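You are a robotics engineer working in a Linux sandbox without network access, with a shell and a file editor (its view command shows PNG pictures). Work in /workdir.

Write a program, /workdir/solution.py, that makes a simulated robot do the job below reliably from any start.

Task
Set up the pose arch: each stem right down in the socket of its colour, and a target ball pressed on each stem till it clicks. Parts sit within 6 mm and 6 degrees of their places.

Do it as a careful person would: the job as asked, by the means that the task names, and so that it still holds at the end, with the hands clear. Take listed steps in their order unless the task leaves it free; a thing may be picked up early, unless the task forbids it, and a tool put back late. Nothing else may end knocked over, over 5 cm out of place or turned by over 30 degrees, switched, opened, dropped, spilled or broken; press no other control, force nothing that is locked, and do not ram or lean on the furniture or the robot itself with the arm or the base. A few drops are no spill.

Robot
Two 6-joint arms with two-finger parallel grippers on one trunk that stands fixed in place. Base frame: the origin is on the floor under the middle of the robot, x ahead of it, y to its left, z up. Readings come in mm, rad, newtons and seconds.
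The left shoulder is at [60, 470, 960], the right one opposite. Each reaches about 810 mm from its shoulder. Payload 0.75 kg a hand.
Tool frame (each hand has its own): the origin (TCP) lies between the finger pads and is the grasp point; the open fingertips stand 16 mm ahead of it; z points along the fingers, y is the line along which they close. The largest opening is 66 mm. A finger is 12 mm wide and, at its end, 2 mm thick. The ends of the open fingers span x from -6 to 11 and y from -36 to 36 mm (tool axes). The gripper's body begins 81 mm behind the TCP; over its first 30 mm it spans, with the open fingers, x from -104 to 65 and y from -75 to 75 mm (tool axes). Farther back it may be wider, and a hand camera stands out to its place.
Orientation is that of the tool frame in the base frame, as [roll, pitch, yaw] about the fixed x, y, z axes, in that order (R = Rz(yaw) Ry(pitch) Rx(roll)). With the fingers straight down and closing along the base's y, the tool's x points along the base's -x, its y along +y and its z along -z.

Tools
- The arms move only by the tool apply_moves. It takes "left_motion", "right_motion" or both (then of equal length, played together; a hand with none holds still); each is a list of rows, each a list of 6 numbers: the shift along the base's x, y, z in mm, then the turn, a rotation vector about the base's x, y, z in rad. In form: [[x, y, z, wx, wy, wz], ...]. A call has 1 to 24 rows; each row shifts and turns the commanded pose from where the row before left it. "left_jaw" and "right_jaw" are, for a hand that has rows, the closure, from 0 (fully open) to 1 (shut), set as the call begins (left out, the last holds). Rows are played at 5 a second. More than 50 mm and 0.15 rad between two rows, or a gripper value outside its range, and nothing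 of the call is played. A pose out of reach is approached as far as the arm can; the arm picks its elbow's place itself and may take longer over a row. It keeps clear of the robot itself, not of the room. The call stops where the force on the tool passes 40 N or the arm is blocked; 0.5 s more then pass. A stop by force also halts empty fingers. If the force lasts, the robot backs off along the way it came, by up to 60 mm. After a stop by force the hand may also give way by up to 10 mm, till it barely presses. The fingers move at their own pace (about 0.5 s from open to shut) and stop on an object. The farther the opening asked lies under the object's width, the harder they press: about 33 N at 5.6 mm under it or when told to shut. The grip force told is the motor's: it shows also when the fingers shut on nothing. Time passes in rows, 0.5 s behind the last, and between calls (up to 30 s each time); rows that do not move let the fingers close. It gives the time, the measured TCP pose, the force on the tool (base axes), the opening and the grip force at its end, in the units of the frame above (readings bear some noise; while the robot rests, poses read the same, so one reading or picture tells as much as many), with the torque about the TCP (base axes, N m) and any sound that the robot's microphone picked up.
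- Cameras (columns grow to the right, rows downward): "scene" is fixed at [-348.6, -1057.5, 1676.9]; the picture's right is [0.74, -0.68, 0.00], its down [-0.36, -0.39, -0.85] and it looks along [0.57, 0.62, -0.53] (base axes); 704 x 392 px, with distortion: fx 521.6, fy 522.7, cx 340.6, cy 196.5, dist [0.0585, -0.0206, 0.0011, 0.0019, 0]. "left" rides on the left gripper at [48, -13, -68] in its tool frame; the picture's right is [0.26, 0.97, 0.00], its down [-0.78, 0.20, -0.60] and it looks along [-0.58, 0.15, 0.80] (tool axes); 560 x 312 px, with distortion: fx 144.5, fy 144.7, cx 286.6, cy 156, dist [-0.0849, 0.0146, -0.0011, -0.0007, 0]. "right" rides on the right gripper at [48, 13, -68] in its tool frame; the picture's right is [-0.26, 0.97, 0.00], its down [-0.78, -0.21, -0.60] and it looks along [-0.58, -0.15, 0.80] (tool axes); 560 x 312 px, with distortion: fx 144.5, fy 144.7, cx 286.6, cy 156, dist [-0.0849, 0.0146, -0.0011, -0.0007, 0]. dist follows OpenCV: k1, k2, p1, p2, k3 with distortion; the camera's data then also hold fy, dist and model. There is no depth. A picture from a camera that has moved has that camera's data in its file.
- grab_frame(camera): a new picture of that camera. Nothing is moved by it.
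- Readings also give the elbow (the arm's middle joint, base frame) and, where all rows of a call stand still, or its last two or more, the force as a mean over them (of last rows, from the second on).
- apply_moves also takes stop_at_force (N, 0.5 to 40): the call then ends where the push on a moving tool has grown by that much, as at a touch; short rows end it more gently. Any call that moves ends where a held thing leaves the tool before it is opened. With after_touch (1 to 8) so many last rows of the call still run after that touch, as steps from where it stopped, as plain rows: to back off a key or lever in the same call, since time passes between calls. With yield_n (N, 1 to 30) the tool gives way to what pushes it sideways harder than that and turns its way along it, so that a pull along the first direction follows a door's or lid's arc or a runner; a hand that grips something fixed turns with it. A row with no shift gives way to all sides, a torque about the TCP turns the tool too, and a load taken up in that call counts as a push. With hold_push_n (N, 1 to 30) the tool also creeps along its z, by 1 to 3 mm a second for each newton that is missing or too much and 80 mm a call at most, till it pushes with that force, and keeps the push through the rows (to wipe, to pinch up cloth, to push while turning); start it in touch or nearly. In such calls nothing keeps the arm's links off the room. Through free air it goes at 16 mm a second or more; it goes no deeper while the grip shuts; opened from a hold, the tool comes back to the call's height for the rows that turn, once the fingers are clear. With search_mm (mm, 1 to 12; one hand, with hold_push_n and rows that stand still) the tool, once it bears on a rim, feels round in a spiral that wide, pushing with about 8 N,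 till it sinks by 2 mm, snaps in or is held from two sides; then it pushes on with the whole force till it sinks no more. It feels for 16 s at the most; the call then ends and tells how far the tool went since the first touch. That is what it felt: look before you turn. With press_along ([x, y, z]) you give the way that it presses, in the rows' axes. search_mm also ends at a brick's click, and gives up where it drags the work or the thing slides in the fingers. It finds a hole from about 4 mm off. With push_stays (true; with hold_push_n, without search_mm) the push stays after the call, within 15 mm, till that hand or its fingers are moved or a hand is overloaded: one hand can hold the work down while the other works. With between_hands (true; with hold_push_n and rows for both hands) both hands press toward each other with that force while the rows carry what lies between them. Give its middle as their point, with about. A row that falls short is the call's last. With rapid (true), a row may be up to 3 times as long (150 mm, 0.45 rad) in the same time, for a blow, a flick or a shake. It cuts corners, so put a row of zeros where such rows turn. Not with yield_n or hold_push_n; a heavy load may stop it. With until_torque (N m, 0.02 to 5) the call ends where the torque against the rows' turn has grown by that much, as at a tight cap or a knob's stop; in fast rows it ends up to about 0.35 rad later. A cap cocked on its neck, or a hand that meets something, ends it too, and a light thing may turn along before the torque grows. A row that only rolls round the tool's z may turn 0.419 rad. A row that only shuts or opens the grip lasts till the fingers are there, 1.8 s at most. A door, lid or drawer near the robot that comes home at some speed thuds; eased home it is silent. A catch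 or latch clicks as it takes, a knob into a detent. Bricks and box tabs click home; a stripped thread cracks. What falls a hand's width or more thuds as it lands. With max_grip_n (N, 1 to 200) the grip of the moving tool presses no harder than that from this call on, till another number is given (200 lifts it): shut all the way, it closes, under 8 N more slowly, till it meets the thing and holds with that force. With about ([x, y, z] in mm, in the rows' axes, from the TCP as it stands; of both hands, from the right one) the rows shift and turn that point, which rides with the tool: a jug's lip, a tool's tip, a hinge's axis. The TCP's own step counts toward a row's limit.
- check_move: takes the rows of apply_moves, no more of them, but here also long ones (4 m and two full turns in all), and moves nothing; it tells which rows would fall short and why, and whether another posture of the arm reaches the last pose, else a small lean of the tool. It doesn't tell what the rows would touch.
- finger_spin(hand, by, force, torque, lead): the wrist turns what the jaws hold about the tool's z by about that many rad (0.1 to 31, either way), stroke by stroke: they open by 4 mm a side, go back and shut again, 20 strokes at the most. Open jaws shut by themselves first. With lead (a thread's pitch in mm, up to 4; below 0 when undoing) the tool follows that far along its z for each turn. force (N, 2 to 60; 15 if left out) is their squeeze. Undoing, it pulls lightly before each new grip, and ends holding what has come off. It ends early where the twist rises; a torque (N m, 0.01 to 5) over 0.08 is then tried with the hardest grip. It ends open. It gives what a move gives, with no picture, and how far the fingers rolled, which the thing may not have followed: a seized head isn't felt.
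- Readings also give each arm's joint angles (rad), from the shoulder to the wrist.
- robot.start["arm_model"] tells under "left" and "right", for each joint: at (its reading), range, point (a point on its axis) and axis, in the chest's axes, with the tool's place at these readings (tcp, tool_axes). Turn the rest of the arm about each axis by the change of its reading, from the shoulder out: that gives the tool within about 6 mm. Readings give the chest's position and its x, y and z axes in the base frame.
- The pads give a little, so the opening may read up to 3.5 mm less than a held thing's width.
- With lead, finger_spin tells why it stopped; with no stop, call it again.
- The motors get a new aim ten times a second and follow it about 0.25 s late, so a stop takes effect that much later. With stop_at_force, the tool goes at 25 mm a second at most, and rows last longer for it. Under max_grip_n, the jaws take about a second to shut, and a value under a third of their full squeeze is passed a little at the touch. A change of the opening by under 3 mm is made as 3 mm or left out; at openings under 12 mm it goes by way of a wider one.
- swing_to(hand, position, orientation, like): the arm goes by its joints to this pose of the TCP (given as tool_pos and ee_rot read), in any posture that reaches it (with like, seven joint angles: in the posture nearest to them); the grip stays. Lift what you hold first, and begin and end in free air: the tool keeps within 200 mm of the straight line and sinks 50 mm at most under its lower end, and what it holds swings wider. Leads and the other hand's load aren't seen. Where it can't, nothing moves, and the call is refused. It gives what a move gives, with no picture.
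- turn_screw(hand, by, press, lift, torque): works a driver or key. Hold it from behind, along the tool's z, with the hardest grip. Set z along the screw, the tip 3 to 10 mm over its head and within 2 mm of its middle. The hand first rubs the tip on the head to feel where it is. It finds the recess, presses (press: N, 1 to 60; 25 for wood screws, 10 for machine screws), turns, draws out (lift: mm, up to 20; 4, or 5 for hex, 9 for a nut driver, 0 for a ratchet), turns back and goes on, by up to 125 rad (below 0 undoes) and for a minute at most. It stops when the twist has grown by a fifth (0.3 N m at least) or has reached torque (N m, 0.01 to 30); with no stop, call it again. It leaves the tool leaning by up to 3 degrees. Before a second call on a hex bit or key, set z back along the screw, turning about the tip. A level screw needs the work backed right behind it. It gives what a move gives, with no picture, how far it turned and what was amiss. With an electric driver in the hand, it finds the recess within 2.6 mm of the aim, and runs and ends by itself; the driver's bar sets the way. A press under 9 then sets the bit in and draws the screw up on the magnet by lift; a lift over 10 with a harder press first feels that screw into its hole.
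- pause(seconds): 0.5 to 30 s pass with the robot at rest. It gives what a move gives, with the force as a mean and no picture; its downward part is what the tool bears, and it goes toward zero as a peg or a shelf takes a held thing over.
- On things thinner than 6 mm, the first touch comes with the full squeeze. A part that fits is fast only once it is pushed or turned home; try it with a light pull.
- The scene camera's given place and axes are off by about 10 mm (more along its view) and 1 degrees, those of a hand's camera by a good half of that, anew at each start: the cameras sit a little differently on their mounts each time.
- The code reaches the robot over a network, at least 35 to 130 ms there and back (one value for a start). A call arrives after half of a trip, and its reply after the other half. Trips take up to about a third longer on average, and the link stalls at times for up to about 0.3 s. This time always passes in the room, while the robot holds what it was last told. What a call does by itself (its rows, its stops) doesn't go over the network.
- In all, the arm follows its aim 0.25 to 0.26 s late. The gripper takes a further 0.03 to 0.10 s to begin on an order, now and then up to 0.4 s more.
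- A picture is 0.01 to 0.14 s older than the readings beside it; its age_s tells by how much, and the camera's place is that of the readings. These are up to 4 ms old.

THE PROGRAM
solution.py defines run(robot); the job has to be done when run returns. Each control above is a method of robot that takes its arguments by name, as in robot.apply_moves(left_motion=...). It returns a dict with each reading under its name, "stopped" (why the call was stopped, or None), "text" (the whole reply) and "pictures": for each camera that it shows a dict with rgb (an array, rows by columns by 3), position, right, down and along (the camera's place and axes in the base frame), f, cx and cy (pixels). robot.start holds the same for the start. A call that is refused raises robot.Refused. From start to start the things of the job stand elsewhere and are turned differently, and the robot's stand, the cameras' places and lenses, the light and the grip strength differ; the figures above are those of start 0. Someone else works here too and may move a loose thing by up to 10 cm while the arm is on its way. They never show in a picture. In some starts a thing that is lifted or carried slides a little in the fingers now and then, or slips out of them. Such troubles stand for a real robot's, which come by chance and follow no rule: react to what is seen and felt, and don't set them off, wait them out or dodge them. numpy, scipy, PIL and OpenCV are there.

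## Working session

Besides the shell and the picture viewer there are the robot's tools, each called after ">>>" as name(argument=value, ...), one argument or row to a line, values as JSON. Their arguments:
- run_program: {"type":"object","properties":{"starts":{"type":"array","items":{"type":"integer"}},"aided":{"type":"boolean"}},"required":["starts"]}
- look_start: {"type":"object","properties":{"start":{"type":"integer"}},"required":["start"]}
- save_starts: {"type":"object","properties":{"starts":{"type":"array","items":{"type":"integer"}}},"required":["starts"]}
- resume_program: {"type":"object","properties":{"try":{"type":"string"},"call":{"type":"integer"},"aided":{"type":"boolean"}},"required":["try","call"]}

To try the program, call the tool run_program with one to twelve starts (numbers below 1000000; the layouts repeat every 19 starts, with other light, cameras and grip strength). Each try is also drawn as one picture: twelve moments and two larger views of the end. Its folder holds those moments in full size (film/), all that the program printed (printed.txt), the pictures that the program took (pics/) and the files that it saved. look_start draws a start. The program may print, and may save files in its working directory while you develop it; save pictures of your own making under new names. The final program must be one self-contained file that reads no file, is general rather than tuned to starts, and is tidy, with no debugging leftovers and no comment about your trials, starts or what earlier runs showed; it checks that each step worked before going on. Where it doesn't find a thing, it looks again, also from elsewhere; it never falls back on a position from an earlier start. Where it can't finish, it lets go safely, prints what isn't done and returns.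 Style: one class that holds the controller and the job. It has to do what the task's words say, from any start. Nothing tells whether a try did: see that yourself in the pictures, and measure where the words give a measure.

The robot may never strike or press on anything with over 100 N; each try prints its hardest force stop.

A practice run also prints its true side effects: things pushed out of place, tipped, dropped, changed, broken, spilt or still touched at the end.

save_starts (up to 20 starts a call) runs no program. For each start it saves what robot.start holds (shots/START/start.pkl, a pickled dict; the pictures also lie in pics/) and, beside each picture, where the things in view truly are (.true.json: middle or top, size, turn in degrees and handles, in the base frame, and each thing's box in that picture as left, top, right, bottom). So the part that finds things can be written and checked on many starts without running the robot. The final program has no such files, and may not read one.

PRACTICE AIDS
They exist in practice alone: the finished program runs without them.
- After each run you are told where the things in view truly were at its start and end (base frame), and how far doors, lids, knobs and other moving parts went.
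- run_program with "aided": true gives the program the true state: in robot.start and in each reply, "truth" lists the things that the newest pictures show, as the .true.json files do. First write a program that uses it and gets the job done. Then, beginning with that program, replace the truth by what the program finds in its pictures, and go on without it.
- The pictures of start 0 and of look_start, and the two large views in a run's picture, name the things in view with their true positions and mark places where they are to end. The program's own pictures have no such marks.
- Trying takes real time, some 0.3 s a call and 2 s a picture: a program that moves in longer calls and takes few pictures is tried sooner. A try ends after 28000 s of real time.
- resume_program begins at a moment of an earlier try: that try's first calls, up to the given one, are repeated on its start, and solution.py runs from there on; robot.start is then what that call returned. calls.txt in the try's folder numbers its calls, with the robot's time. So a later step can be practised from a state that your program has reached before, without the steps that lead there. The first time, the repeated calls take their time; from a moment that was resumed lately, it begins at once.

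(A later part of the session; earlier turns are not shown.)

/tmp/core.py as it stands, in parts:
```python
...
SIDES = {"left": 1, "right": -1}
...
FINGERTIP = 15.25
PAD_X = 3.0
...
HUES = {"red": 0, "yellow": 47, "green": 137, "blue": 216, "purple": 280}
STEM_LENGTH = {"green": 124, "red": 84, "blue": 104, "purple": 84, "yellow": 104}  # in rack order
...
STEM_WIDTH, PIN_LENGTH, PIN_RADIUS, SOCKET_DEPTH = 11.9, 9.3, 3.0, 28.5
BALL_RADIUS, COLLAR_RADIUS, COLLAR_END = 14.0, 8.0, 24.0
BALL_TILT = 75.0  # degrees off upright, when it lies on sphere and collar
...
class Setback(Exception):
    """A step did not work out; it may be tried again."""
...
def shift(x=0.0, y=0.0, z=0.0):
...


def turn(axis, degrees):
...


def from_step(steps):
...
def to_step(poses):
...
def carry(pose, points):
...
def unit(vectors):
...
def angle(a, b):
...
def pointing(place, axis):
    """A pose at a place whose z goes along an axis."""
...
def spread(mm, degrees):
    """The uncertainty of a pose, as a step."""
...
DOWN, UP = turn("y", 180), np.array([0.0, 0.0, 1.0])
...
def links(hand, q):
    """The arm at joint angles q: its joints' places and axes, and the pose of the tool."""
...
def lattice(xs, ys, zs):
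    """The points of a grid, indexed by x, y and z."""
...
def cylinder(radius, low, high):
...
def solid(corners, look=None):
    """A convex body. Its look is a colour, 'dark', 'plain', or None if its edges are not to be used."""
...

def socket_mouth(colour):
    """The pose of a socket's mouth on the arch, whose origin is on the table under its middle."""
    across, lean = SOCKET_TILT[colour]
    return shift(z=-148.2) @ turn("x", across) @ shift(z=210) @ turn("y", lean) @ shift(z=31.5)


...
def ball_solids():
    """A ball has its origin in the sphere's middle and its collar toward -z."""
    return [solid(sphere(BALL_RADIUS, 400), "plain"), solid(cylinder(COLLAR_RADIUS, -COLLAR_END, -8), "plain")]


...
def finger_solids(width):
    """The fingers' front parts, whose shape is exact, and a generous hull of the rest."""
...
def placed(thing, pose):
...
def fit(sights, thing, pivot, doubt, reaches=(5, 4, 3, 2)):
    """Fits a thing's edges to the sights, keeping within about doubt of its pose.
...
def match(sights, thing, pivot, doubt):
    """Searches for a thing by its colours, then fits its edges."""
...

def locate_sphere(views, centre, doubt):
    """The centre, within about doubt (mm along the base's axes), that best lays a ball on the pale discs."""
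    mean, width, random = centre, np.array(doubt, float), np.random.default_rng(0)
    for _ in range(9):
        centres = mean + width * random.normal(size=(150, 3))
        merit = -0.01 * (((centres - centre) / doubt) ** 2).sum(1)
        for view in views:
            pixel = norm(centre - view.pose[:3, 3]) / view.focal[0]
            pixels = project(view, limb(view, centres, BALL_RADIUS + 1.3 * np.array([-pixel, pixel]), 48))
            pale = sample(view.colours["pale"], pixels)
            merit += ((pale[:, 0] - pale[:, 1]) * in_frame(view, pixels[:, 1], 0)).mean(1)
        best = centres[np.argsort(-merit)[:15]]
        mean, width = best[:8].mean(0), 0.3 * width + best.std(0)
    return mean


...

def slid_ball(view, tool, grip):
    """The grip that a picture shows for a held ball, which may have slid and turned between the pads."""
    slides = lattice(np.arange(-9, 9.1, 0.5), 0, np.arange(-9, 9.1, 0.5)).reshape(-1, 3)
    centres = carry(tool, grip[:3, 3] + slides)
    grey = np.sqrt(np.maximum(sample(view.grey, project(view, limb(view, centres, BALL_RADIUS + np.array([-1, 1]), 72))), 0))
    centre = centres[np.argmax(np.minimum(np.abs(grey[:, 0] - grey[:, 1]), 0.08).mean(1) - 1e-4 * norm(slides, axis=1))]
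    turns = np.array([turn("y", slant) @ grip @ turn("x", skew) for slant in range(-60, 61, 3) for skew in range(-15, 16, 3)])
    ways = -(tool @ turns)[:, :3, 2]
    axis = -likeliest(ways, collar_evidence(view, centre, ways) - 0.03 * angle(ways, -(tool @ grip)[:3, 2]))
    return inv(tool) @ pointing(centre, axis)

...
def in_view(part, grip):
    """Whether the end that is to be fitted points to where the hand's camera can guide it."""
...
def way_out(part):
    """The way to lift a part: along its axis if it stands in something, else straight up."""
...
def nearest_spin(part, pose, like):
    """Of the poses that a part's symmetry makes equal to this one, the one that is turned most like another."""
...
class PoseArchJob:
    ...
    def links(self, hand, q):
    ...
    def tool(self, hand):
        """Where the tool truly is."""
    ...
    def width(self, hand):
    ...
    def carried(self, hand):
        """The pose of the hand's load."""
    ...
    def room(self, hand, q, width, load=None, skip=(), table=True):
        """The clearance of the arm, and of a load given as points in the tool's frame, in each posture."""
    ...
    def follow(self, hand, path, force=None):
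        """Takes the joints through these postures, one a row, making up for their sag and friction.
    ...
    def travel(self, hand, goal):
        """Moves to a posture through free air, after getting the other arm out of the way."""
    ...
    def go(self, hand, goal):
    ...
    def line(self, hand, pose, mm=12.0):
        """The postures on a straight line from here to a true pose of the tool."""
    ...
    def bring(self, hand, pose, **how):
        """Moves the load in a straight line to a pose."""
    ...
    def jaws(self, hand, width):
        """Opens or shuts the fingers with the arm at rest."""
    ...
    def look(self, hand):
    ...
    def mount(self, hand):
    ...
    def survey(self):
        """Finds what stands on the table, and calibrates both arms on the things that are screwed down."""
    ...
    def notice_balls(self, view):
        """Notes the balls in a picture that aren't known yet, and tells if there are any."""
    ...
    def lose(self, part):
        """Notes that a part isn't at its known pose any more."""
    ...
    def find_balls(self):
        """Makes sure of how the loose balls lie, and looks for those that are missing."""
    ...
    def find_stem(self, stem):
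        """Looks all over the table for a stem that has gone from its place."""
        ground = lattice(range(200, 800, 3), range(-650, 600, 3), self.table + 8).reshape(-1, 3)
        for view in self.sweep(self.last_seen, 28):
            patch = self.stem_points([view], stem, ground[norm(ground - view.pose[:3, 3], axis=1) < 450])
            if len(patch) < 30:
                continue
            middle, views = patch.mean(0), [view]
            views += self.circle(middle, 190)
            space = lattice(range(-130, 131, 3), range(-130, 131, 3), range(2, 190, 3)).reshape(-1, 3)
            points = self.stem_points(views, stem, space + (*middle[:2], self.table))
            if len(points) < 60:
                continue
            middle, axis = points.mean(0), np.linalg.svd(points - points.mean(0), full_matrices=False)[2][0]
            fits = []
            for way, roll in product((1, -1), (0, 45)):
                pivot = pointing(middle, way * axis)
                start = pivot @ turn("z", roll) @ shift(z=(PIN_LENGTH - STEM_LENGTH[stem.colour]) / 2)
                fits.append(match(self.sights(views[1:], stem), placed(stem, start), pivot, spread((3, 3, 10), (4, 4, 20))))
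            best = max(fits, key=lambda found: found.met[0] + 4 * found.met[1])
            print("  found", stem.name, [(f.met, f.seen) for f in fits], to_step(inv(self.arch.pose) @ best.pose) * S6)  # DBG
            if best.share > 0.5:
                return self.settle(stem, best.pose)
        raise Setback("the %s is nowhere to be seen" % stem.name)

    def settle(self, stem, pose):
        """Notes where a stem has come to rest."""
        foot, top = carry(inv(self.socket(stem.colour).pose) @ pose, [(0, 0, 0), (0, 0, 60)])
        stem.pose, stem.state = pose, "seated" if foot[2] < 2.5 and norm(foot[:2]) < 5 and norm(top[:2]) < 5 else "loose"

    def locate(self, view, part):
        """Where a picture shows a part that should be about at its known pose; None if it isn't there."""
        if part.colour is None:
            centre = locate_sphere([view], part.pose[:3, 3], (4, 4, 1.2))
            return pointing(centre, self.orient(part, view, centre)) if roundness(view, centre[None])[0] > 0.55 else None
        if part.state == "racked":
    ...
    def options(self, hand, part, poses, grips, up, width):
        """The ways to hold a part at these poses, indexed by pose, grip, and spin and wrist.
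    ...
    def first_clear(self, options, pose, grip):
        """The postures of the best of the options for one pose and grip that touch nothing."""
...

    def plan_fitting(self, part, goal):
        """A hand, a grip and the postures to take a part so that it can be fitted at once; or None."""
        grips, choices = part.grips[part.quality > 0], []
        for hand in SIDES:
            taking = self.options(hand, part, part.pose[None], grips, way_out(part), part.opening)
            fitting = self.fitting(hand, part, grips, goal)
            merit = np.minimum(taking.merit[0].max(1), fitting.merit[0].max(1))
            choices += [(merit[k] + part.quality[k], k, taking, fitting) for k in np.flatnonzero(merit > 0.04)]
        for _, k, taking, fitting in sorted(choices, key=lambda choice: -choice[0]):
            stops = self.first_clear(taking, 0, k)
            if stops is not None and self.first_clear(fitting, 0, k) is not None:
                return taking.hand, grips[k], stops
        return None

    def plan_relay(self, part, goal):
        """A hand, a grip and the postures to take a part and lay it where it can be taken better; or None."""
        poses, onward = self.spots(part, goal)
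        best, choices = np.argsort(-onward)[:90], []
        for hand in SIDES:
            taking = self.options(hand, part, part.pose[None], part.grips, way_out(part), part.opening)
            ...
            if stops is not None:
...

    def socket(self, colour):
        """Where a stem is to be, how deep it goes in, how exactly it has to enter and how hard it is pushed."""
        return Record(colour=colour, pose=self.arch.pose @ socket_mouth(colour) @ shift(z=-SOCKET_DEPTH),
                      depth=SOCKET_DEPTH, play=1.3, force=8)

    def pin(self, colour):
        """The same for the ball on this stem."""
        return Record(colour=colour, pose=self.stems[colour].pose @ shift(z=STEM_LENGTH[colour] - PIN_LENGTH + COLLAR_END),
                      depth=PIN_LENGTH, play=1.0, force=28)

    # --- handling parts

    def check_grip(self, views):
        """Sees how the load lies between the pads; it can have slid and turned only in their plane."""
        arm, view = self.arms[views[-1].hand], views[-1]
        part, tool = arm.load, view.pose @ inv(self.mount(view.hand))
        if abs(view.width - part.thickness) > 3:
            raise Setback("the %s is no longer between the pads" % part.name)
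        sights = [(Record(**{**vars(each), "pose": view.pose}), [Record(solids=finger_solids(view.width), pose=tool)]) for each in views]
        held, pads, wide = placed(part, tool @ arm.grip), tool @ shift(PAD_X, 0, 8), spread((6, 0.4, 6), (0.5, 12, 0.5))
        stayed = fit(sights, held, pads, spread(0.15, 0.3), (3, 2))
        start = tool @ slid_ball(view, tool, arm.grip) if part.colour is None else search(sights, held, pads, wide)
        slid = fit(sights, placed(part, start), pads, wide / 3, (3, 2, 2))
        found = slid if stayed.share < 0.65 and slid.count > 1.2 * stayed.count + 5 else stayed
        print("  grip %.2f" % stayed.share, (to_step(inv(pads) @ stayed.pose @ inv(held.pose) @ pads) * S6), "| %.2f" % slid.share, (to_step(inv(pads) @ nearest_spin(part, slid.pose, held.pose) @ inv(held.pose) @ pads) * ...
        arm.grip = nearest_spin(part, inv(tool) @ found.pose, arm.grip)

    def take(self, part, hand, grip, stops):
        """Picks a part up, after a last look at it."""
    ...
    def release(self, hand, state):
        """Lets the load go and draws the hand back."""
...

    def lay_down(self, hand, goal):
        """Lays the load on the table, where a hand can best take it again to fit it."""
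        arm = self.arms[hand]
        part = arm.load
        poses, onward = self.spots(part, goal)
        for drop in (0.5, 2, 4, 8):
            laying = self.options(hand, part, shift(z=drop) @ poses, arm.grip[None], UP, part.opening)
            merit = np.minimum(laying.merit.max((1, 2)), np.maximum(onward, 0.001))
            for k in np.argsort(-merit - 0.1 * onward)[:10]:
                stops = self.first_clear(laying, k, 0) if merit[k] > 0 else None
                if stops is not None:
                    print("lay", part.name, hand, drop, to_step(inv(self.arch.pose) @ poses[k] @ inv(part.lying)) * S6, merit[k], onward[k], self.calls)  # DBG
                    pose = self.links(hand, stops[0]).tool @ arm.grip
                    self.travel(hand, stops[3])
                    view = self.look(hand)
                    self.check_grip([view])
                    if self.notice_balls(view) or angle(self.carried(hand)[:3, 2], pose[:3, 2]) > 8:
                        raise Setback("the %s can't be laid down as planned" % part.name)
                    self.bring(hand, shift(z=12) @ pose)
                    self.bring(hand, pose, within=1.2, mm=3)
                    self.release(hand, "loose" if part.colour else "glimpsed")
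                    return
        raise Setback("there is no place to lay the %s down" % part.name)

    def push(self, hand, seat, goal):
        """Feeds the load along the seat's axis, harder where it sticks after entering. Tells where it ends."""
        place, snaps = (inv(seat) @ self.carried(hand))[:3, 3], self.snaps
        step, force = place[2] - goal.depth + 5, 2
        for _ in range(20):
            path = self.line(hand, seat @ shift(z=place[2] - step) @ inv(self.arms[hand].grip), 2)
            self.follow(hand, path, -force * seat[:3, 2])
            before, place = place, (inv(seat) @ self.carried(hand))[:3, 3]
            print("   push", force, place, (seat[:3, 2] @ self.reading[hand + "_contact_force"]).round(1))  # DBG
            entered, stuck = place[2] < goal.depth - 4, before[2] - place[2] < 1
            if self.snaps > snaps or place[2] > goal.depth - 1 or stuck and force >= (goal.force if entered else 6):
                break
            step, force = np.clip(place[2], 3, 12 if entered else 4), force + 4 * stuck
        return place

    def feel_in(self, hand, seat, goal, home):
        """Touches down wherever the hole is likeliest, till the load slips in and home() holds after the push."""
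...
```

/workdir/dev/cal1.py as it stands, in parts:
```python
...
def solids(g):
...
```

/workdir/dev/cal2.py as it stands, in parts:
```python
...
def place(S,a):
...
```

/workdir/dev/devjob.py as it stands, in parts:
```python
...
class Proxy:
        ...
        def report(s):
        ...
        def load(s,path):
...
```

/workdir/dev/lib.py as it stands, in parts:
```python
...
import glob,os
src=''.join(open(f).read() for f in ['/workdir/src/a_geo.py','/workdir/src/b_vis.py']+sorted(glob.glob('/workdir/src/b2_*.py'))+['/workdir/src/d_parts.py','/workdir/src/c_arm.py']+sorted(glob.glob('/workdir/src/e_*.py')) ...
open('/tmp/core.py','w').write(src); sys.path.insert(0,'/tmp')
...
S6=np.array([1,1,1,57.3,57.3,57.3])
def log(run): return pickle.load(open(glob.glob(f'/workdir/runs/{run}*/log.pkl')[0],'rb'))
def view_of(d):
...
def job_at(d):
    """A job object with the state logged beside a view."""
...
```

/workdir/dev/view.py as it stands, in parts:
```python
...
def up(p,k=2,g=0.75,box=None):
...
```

```bash
cd /workdir; rm -rf /tmp/src_bak2; cp -r src /tmp/src_bak2; python - <<'E'
import re
def sub(f,a,b,n=1):
    s=open('src/'+f).read(); assert s.count(a)>=1,(f,a); open('src/'+f,'w').write(s.replace(a,b) if n==0 else s.replace(a,b,n))
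def cut(f,a,b,new):
    s=open('src/'+f).read(); i=s.index(a); j=len(s) if b is None else s.index(b,i); open('src/'+f,'w').write(s[:i]+new+s[j:])
sub('a_geo.py','BALL_RADIUS, COLLAR_RADIUS, COLLAR_END = 14.0, 8.0, 24.0','STEM_LEAN = 1.3  # degrees that it sags in a slanting socket\nBALL_RADIUS, COLLAR_RADIUS, COLLAR_START, COLLAR_END = 14.0, 8.0, 11.6, 24.0')
sub('a_geo.py','solid(cylinder(COLLAR_RADIUS, -COLLAR_END, -8), "plain")]','solid(cylinder(COLLAR_RADIUS, -COLLAR_END, -COLLAR_START), "plain")]')
cut('b2_ball.py','def slid_ball',None,'''def held_stem(sights, stem, grip):
    """The grip that pictures (with poses in the tool's frame) show for a stem that may have slid and turned."""
    pivot = pointing((PAD_X, 0, 9), grip[:3, 2] * (1, 0, 1))
    near, far = (match(sights, placed(stem, grip), pivot, spread((0.2, 0.2, mm), (0.4, degrees, 0.5)))
                 for mm, degrees in ((5, 4), (8, 15)))
    return far if far.count > 1.15 * near.count + 4 * len(sights) else near


def held_ball(sights, ball, grip, down):
    """The same for a ball. Its distance can't be seen well, so a slide is taken to have gone downward."""
    def best(slides, turns):
        fits = []
        for slide, degrees in product(slides, turns):
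            centre = grip[:3, 3] + slide
            pivot = pointing(centre, (centre - sights[0][0].pose[:3, 3]) * (1, 0, 1))
            start = shift(*centre) @ turn("y", degrees) @ shift(*-grip[:3, 3]) @ grip
            fits.append(fit(sights, placed(ball, start), pivot, spread((2, 0.2, 0.15), (0.8, 0.6, 0.8)), (4, 3, 2)))
            fits[-1].count -= 0.002 * abs(degrees) * fits[-1].count
        return max(fits, key=lambda found: found.count)

    stayed = best(np.outer((0, -1.5, 1.5), (0.86, 0, 0.5)), [0])
    if stayed.share > 0.7:
        return stayed
    slid = best(np.outer((0, 4, 7, 10), unit(down * (1, 0, 1))), (0, 12, -12, 25, -25, 40, -40))
    return slid if slid.count > 1.3 * stayed.count + 5 * len(sights) else stayed
''')
cut('e_work.py','    def check_grip','    def take(','''    def check_grip(self, views):
        """Sees how the load lies between the pads, in pictures that its hand has taken."""
        hand = views[0].hand
        arm = self.arms[hand]
        if abs(self.width(hand) - arm.load.thickness) > 3:
            raise Setback("the %s is no longer between the pads" % arm.load.name)
        fingers = [Record(solids=finger_solids(self.width(hand))[::2], pose=np.eye(4))]
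        sights = [(Record(**{**vars(view), "pose": self.mount(hand)}), fingers) for view in views]
        found = (held_stem(sights, arm.load, arm.grip) if arm.load.colour else
                 held_ball(sights, arm.load, arm.grip, -self.tool(hand)[2, :3]))
        print("  grip %.2f" % found.share, to_step(shift(-PAD_X, 0, -8) @ found.pose @ inv(arm.grip) @ shift(PAD_X, 0, 8)) * S6, "SLID" * int(norm(to_step(inv(arm.grip) @ found.pose) * (1, 1, 1, 30, 30, 0)) > 3))  # DBG
        if found.share > 0.35:
            arm.grip = found.pose

''')
cut('e_work.py','    def lay_down',None,'''    def lay_down(self, hand, goal):
        """Lays the load on the table, where a hand can best take it again to fit it."""
        arm = self.arms[hand]
        part, stops = arm.load, self.plan_laying(hand, goal)
        pose = self.links(hand, stops[0]).tool @ arm.grip
        print("lay", part.name, hand, to_step(inv(self.arch.pose) @ pose @ inv(part.lying)) * S6, self.calls)  # DBG
        self.travel(hand, stops[3])
        view = self.look(hand)
        self.check_grip([view])
        if self.notice_balls(view) or angle(self.carried(hand)[:3, 2], pose[:3, 2]) > 8:
            raise Setback("the %s can't be laid down as planned" % part.name)
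        self.bring(hand, shift(z=12) @ pose)
        self.bring(hand, pose, within=1.2, mm=3)
        self.release(hand, "loose" if part.colour else "glimpsed")

    def take_aim(self, hand, goal):
        """Measures the load and what it goes onto, from several sides. Gives the load's pose when it is home."""
        arm, views = self.arms[hand], [self.look(hand)]

        def seat():
            found = match(self.sights(views, goal.holder), goal.holder, goal.mouth, goal.doubt)
            print("  aim", found.met.sum(), found.seen.sum(), to_step(inv(goal.mouth) @ found.pose @ inv(goal.holder.pose) @ goal.mouth) * S6)  # DBG
            if found.share < 0.3 and len(views) > 1:
                raise Setback("the %s place isn't plain to see" % goal.colour)
            return nearest_spin(arm.load, found.pose @ inv(goal.holder.pose) @ goal.pose, self.carried(hand))

        above = seat() @ shift(z=goal.depth + 22) @ inv(arm.grip)
        for side in (1, -1):
            for sideways in (32, 18):
                with suppress(Setback):
                    path = self.line(hand, above @ shift(y=side * sideways))
                    if self.room(hand, np.array(path), self.width(hand), carry(arm.grip, arm.load.hull)).min() > 4:
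                        self.follow(hand, path)
                        views.append(self.look(hand))
                        break
        self.check_grip(views[1:] or views)
        above = seat() @ shift(z=goal.depth + 9)
        self.bring(hand, above @ shift(z=10))
        self.bring(hand, above)
        views.append(self.look(hand))
        return seat()

    def push(self, hand, seat, goal):
        """Feeds the load along the seat's axis till it is stuck: gently at first, with force once it has entered.

        Gives its place in the seat's frame after each step.
        """
        places, snaps = [(inv(seat) @ self.carried(hand))[:3, 3]], self.snaps
        step, force = 2.5, 0
        for _ in range(24):
            path = self.line(hand, seat @ shift(z=places[-1][2] - step) @ inv(self.arms[hand].grip), 2)
            self.follow(hand, path, -force * seat[:3, 2])
            places.append((inv(seat) @ self.carried(hand))[:3, 3])
            print("   push", step, force, places[-1], (seat[:3, 2] @ self.reading[hand + "_contact_force"]).round(1))  # DBG
            entered, stuck = places[-1][2] < goal.entered, places[-2][2] - places[-1][2] < 0.9
            if self.snaps > snaps or stuck and (force >= goal.force if entered else step > 4):
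                break
            step, force = (np.clip(places[-1][2], 3, 10), force + 4 * stuck) if entered else (2.5 + 2 * stuck, 0)
        return places

    def feel_in(self, hand, seat, goal, doubt, home):
        """Touches down wherever the hole is likeliest till the load slips in, and tells if it then went home."""
        spots = lattice(np.arange(-9, 9.1, 0.25), np.arange(-9, 9.1, 0.25), 0)[:, :, 0]
        # A camera tells least along its line of sight.
        eye = carry(inv(seat) @ self.tool(hand), self.mount(hand)[:3, 3]) - (0, 0, (inv(seat) @ goal.mouth)[2, 3])
        sight = unit(eye * (1, 1, 0))
        along, across = spots @ sight, spots @ np.cross(sight, UP)
        chance = sum(share / (long * wide) * np.exp(-0.5 * ((along / long) ** 2 + (across / wide) ** 2) / doubt ** 2)
                     for share, long, wide in ((0.8, 1.2, 0.5), (0.2, 2.5, 1.0)))
        hover = goal.depth + 5
        for touch in range(8):
            aim = seat @ shift(*spots.reshape(-1, 3)[np.argmax(gaussian_filter(chance, 3))])
            self.bring(hand, aim @ shift(z=hover), within=1.0)
            places = self.push(hand, aim, goal)
            if goal.entered > places[-1][2] and not home(places[-1][2]):
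                self.jaws(hand, 0)
            rim = min(places, key=lambda place: abs(place[2] - goal.depth + 1.5) if places[-1][2] < goal.entered else place is not places[-2])  # DBG
            print("  PECK", goal.colour, hand, "ball" if goal.force > 20 else "stem", touch, "in" if places[-1][2] < goal.entered else "miss", "aim %.2f %.2f at %.2f %.2f z %.2f" % (*[carry(inv(seat) @ aim, p) @ w for p in (np.zeros(3), rim) for w in (sight, np.cross(sight, UP))], places[-1][2]), "slope %.2f" % (eye[2] / (eye @ sight)), self.calls)  # DBG
            if home(places[-1][2]):
                return True
            height, hover = places[-1][2], max(places[-1][2], goal.depth - 1) + 3.5
            self.bring(hand, aim @ shift(*places[-1][:2], hover), mm=5)
            if height < goal.entered:
                break
            missed = norm(spots - carry(inv(seat) @ aim, places[-2] * (1, 1, 0)), axis=2)
            chance *= 1 - 0.9 / (1 + np.exp((missed - goal.play) / 0.2))
            if touch == 0:  # An error along the line of sight shows in the height of the rim, too.
                chance *= 0.1 + np.exp(-0.5 * (height - goal.depth - along * eye[2] / (eye @ sight)) ** 2)
        self.bring(hand, seat @ shift(z=goal.depth + 20))
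        return False

    def insert(self, hand, goal, doubt):
        """Puts the held stem right down into its socket, and sees that it is there."""
        stem, seat = self.arms[hand].load, self.take_aim(hand, goal)
        if not self.feel_in(hand, seat, goal, doubt, lambda height: height < goal.depth / 2):
            return False
        self.release(hand, "loose")
        found = match(self.sights([self.look(hand)], stem), placed(stem, seat), seat, spread((0.5, 0.5, 6), 1))
        print("  seated", found.met, found.seen, to_step(inv(seat) @ found.pose) * S6)  # DBG
        self.settle(stem, nearest_spin(stem, goal.pose, seat) @ inv(seat) @ found.pose)
        if found.share < 0.4:
            self.lose(stem)
        return True

    def press(self, hand, goal, doubt):
        """Presses the held ball onto its stem till it clicks, and sees that it stays there."""
        ball, seat, snaps = self.arms[hand].load, self.take_aim(hand, goal), self.snaps
        if not self.feel_in(hand, seat, goal, doubt, lambda height: self.snaps > snaps):
            return False
        self.crowned.add(goal.colour)
        self.release(hand, "fitted")
        found = match(self.sights([self.look(hand)], ball, goal.holder), self.crown(goal.colour), goal.mouth, goal.doubt)
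        print("  crowned", found.met, found.seen, to_step(inv(goal.mouth) @ found.pose @ inv(goal.holder.pose) @ goal.mouth) * S6)  # DBG
        return True

    # --- the order of work

    def fetch(self, goal, parts):
        """Takes one of these parts: one that can be fitted at once if there is any."""
        parts = sorted(parts, key=lambda part: norm(part.pose[:3, 3] - goal.pose[:3, 3]))
        for planner, part in product((self.plan_fitting, self.plan_relay), parts):
            plan = planner(part, goal)
            if plan is not None:
                return self.take(part, *plan)
        raise Setback("no hand can take a part for the %s place" % goal.colour)

    def loaded_hand(self):
        """The hand that holds a part, if any; a part that has slipped out is noted as lost."""
        for hand, arm in self.arms.items():
            if arm.load is not None:
                if abs(self.width(hand) - arm.load.thickness) < 3:
                    return hand
                part, arm.load = arm.load, None
                part.pose = self.carried(hand)
                self.lose(part)
        return None

    def install(self, goal, find_parts, fit_load, done):
        """Fetches and fits one part, trying again after a setback. A part that won't go in is taken anew."""
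        tries = 2
        for turns_left in range(22, 0, -1):
            try:
                hand = self.loaded_hand()
                if hand is None:
                    parts = [] if done() or turns_left < 5 else find_parts()
                    if done() or not parts:
                        return
                    tries = 0
                    self.fetch(goal, parts)
                    continue
                arm = self.arms[hand]
                stops = self.first_clear(self.fitting(hand, arm.load, arm.grip[None], goal), 0, 0)
                if stops is None or tries >= 2 or turns_left < 4 or not in_view(arm.load, arm.grip):
                    self.lay_down(hand, goal)
                else:
                    tries += 1
                    self.travel(hand, stops[3])
                    fit_load(hand, goal, 1.6 ** (tries - 1))
            except Setback as setback:
                print(setback)

    def seat_stem(self, colour):
        stem = self.stems[colour]

        def parts():
            if stem.state == "lost":
                self.find_stem(stem)
            return [stem] * (stem.state != "lost")

        self.install(self.socket(colour), parts, self.insert, lambda: stem.state == "seated")

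    def crown_stem(self, colour):
        def parts():
            self.find_balls()
            return [ball for ball in self.balls if ball.state == "loose"]

        if self.stems[colour].state == "seated":
            self.install(self.pin(colour), parts, self.press, lambda: colour in self.crowned)

    def run(self):
        try:
            self.survey()
            self.report()  # DBG
            for colour in ("green", "yellow", "red", "purple", "blue") * 2:
                self.seat_stem(colour)
            for colour in ("green", "blue", "yellow", "purple", "red") * 2:
                self.crown_stem(colour)
        except Setback as setback:
            print(setback)
        for hand in SIDES:
            with suppress(Setback):
                self.go(hand, self.home(hand))
        undone = ["the %s isn't in its socket" % stem.name for stem in self.stems.values() if stem.state != "seated"]
        undone += ["the %s stem has no ball" % colour for colour in HUES if colour not in self.crowned]
        print("Not done: " + "; ".join(undone) if undone else "The pose arch is set up.")
''')
cut('e_plan.py','    def plan_fitting','    def plan_relay','''    def plan_fitting(self, part, goal, pose=None):
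        """A hand, a grip and the postures to take a part (were it at this pose) and fit it at once; or None."""
        grips, choices = part.grips[part.quality > 0], []
        for hand in SIDES:
            taking = (self.options(hand, part, part.pose[None], grips, way_out(part), part.opening) if pose is None else
                      self.options(hand, part, pose[None], grips, UP, part.opening))
            fitting = self.fitting(hand, part, grips, goal)
            merit = np.minimum(taking.merit[0].max(1), fitting.merit[0].max(1))
            choices += [(merit[k] + part.quality[k], k, taking, fitting) for k in np.flatnonzero(merit > 0.04)]
        for _, k, taking, fitting in sorted(choices, key=lambda choice: -choice[0]):
            stops = self.first_clear(taking, 0, k)
            if stops is not None and self.first_clear(fitting, 0, k) is not None:
                return taking.hand, grips[k], stops
        return None

    def plan_laying(self, hand, goal):
        """The postures to lay the load on the table: if possible flat, and so that it can be fitted from there."""
        part, grip = self.arms[hand].load, self.arms[hand].grip
        poses, onward = self.spots(part, goal)
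        hanging = shift(z=self.table + 2 + max(FINGERTIP, carry(grip, part.hull)[:, 2].max())) @ DOWN @ grip
        hanging = np.array([shift(*pose[:2, 3]) @ turn("z", 30 * k) @ hanging for k, pose in enumerate(poses)])
        makeshift = None
        for resting in [shift(z=drop) @ poses for drop in (0.5, 2, 4, 8)] + [hanging]:
            laying = self.options(hand, part, resting, grip[None], UP, part.opening)
            merit = np.minimum(laying.merit.max((1, 2)), np.maximum(onward, 0.001))
            for k in np.argsort(-merit - 0.1 * onward)[:40]:
                stops = self.first_clear(laying, k, 0) if merit[k] > 0 else None
                if stops is not None and onward[k] > 0 and self.plan_fitting(part, goal, poses[k]):
                    return stops
                makeshift = stops if makeshift is None else makeshift
            if makeshift is not None:
                return makeshift
        raise Setback("there is no place to lay the %s down" % part.name)

''')
cut('e_plan.py','    def socket',None,'''    def socket(self, colour):
        """The goal for a stem: its pose at home, what holds it there, and how it goes in (in mm and N)."""
        mouth = self.arch.pose @ socket_mouth(colour)
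        return Record(colour=colour, pose=mouth @ shift(z=-SOCKET_DEPTH), holder=self.arch, mouth=mouth,
                      doubt=spread(2.5, 0.8), depth=SOCKET_DEPTH, entered=SOCKET_DEPTH - 6, play=1.3, force=8)

    def pin(self, colour):
        """The same for the ball on this stem."""
        top = self.stems[colour].pose @ shift(z=STEM_LENGTH[colour])
        return Record(colour=colour, pose=top @ shift(z=COLLAR_END - PIN_LENGTH), holder=self.stems[colour], mouth=top,
                      doubt=spread((2.5, 2.5, 2), (1, 1, 2)), depth=PIN_LENGTH, entered=5.5, play=1.0, force=28)

    def crown(self, colour):
        stem = self.stems[colour]
        ball = shift(z=STEM_LENGTH[colour] + COLLAR_END - PIN_LENGTH)
        return Record(solids=stem.solids[:1] + [solid(carry(ball, body.corners), body.look) for body in ball_solids()], pose=stem.pose)
''')
cut('e_find.py','    def settle','    def locate','''    def settle(self, stem, pose):
        """Notes where a stem has come to rest."""
        home = self.socket(stem.colour).pose
        foot, top = carry(inv(home) @ pose, [(0, 0, 0), (0, 0, 60)])
        stem.pose, stem.state = pose, "loose"
        if foot[2] < 4 and norm(foot[:2]) < 6 and norm(top[:2]) < 6:
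            sag = from_step(np.r_[0, 0, 0, np.radians(STEM_LEAN) * unit(np.cross(home[2, :3], UP))])
            stem.pose, stem.state = home @ shift(z=SOCKET_DEPTH / 2) @ sag @ shift(z=-SOCKET_DEPTH / 2), "seated"

''')
sub('e_find.py','''        raise Setback("the %s is nowhere to be seen" % stem.name)\n''','')
E
./mk.sh z_dev.py; cat > /tmp/q6.py <<'E'
import sys; sys.path.insert(0,'/workdir/dev')
from lib import *
import core; core.S6=S6
V,M=log('019_start5')
d=[d for d in V if d['call']>374 and d['by'][0]=='take'][1]; print(d['call'],d['load'])
J=job_at(d); s=J.stems['blue']; goal=J.socket('blue')
t=time.time(); st=J.plan_laying('left',goal); print(time.time()-t, to_step(inv(J.arch.pose)@J.links('left',st[0]).tool@d['grip']@inv(s.lying))*S6)
for c in HUES:
    J.settle(J.stems[c],J.socket(c).pose); print(c,angle(J.stems[c].pose[:3,2],UP),J.stems[c].state)
for run in ('019_start5','019_start0','019_start13'):
  V,M=log(run)
  for d in V:
    if d['load']=='ball' and d['by'][0]=='take':
        J=job_at(d); t=time.time(); J.check_grip([view_of(d)])
print(time.time()-t)
E
python /tmp/q6.py
```

```text
382 blue stem
0.2068185806274414 [-215.     35.     12.4   127.29  127.29   -0.  ]
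red 37.30000000014822 seated
yellow 26.542832961747486 seated
green 0.00011459665254114654 seated
blue 26.542832961747486 seated
purple 37.30000000014822 seated
  grip 0.73 [ 0.11  0.19  0.25 -0.13  0.39  0.62] 
  grip 0.73 [-1.15 -0.02 -0.54 -0.31 -0.24  0.63] 
  grip 0.62 [-1.64  0.21 -0.78 -0.46 -0.34  1.02] 
  grip 0.58 [-0.66 -0.22 -0.32 -0.22  0.08  0.29] 
  grip 0.56 [-0.06 -0.11  0.1   0.34 -0.22 -0.57] 
  grip 0.69 [-0.17 -0.06  0.09  0.42 -0.16 -0.74] 
  grip 0.73 [ 0.71  0.02  0.3  -1.15 -0.36  2.25] 
  grip 0.78 [ -1.68  -0.22   3.35   0.12 -11.97  -0.17] SLID
  grip 0.72 [ 0.04  0.21  0.33 -0.04  0.31  0.29] 
  grip 0.66 [-0.26  0.15  0.   -0.04  0.17  0.22] 
  grip 0.64 [ 0.17  0.02  0.25  0.22  0.7  -0.58] 
  grip 0.71 [-0.12  0.04  0.03 -0.1  -0.31  0.21] 
  grip 0.88 [-0.15  0.23 -0.14 -0.05  0.1  -0.34] 
  grip 0.63 [-0.04  0.22  0.36  0.   -0.3   0.72] 
  grip 0.70 [ 0.19 -0.07  0.21  0.3   0.19 -0.91] 
  grip 0.72 [ 0.51 -0.13  0.37 -0.3   0.59  1.09] 
  grip 0.61 [0.39 0.14 0.48 0.19 0.23 0.42] 
  grip 0.63 [-0.56  0.17  0.04  0.12  0.34  0.05] 
  grip 0.81 [ 0.96 -0.12  0.81  0.34  0.35 -0.6 ] 
  grip 0.46 [-0.11  0.22  0.23  0.19  0.97 -0.7 ] 
  grip 0.63 [ 0.82 -0.02  0.48 -0.4  -0.22  0.39] 
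  grip 0.53 [ 1.61  0.06  0.99 -0.07 -0.25 -0.27] 
  grip 0.75 [ 0.42  0.23  0.44 -0.34 -0.07  0.57] 
  grip 0.84 [ 0.8   0.08  0.62  0.29  1.02 -0.87] 
  grip 0.81 [ 0.35  0.05  0.29 -0.36  0.51  1.4 ] 
  grip 0.73 [-0.22  0.26 -0.02 -0.27  0.46  0.91] 
  grip 0.60 [-0.41 -0.06 -0.11 -0.15 -0.18  0.37] 
0.2233881950378418
```

```bash
cd /workdir; ls; wc -l src/*.py; cat mk.sh; cat src/z_dev.py; cat dev/devjob.py
```

```text
dev
mk.sh
pics
runs
shots
solution.py
src
start0
v
  262 src/a_geo.py
  112 src/b2_ball.py
  245 src/b_vis.py
  406 src/c_arm.py
   59 src/d_parts.py
  135 src/e_find.py
  119 src/e_plan.py
  253 src/e_work.py
    9 src/z_dev.py
   15 src/z_t1.py
   37 src/z_t2.py
   15 src/z_t3.py
   21 src/z_t4.py
   25 src/z_t5.py
   32 src/z_t6.py
   22 src/z_t7.py
   22 src/z_t8.py
 1789 total
#!/bin/bash
cd /workdir/src; cat a_geo.py b_vis.py $(ls b2_*.py 2>/dev/null) d_parts.py c_arm.py $(ls e_*.py 2>/dev/null) $1 > /workdir/solution.py; python -c "import ast;ast.parse(open('/workdir/solution.py').read())"

import sys,pickle,time; sys.path.insert(0,'/workdir/dev')
from devjob import wrap
S6=np.array([1,1,1,57.3,57.3,57.3])
def run(robot):
    J=wrap(PoseArchJob,globals())(robot)
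    try: J.run()
    finally:
        J.save()
import pickle,time,numpy as np
np.set_printoptions(precision=2,suppress=True,linewidth=200)
class Proxy:
    def __init__(s,r,j): s.r=r; s.j=j; s.start=r.start; s.Refused=r.Refused
    def __getattr__(s,n):
        f=getattr(s.r,n)
        def g(**k):
            s.j.calls+=1; o=f(**k); s.j.truth=o.get('truth') or s.j.truth
            extra=[l for l in o['text'].split('\n') if not l.startswith(('time','left','right','chest','taken'))]
            if extra: print('   #%d text:'%s.j.calls,' | '.join(extra)[:250])
            return o
        return g
def wrap(C,G):
    class D(C):
        def __init__(s,robot,resume=False):
            s.calls=0; s.truth=robot.start.get('truth'); s.views=[]; s.moves=[]; s.t0=time.time()
            if resume: s.robot=Proxy(robot,s); s.reading=robot.start
            else: super().__init__(Proxy(robot,s))
        def look(s,hand):
            v=super().look(hand); a=s.arms[hand]
            s.views.append(dict(call=s.calls,cast=a.cast,picture=v.picture,pose=v.pose,hand=hand,joints=v.joints,width=v.width,truth=s.truth,mount=s.mount(hand),offsets=a.offsets.copy(),grip=a.grip,load=a.load and a.load.name,arch=s.arch.pose,rack=s.rack.pose,table=s.table,
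                things=[(t.name,t.state,t.pose) for t in [*s.stems.values(),*s.balls]],by=[f.function for f in __import__('inspect').stack()[1:4]]))
            return v
        def play(s,hand,aims,**o):
            q0=s.joints(hand)
            try: super().play(hand,aims,**o)
            finally:
                q=s.joints(hand); s.moves.append((s.calls,hand,q0,q,G['nearest_posture'](hand,s.arms[hand].aim,q),np.r_[s.reading[hand+'_contact_force'],s.reading[hand+'_wrist_torque']],s.width(hand),__import__('inspect').stack()[2].function))
        def report(s):
            print('t',s.reading['time'],'real',round(time.time()-s.t0),'calls',s.calls,'table',round(s.table,1),'arch',G['to_step'](s.arch.pose)*[1,1,1,57,57,57],'rack-arch',G['to_step'](np.linalg.inv(s.arch.pose)@s.rack.pose)*[1,1,1,57,57,57])
            for h,a in s.arms.items():
                E=np.array([x.weights@G['to_step'](np.linalg.inv(s.links(h,x.joints).tool@s.mount(h))@x.fixture.pose@np.linalg.inv(x.seen)) for x in s.sightings if x.hand==h])
                print(h,'off',np.degrees(a.offsets),'mount',s.mount(h)[:3,3],a.mount_step*[1,1,1,57,57,57],'n',len(E),'chi',np.sqrt((E**2).mean(1)).round(1)[-12:],'bias',1000*a.bias.ravel().round(4))
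        def dump(s,name,**extra):
            print('DUMP',name,'at call',s.calls)
            pickle.dump(({k:v for k,v in vars(s).items() if k not in ('robot','views','moves','t0')},extra),open(name+'.pkl','wb'))
        def load(s,path):
            d,extra=pickle.load(open(path,'rb')); r=s.reading; vars(s).update(d); s.reading=r; return extra
        def save(s): pickle.dump((s.views,s.moves),open('log.pkl','wb'))
    return D
```

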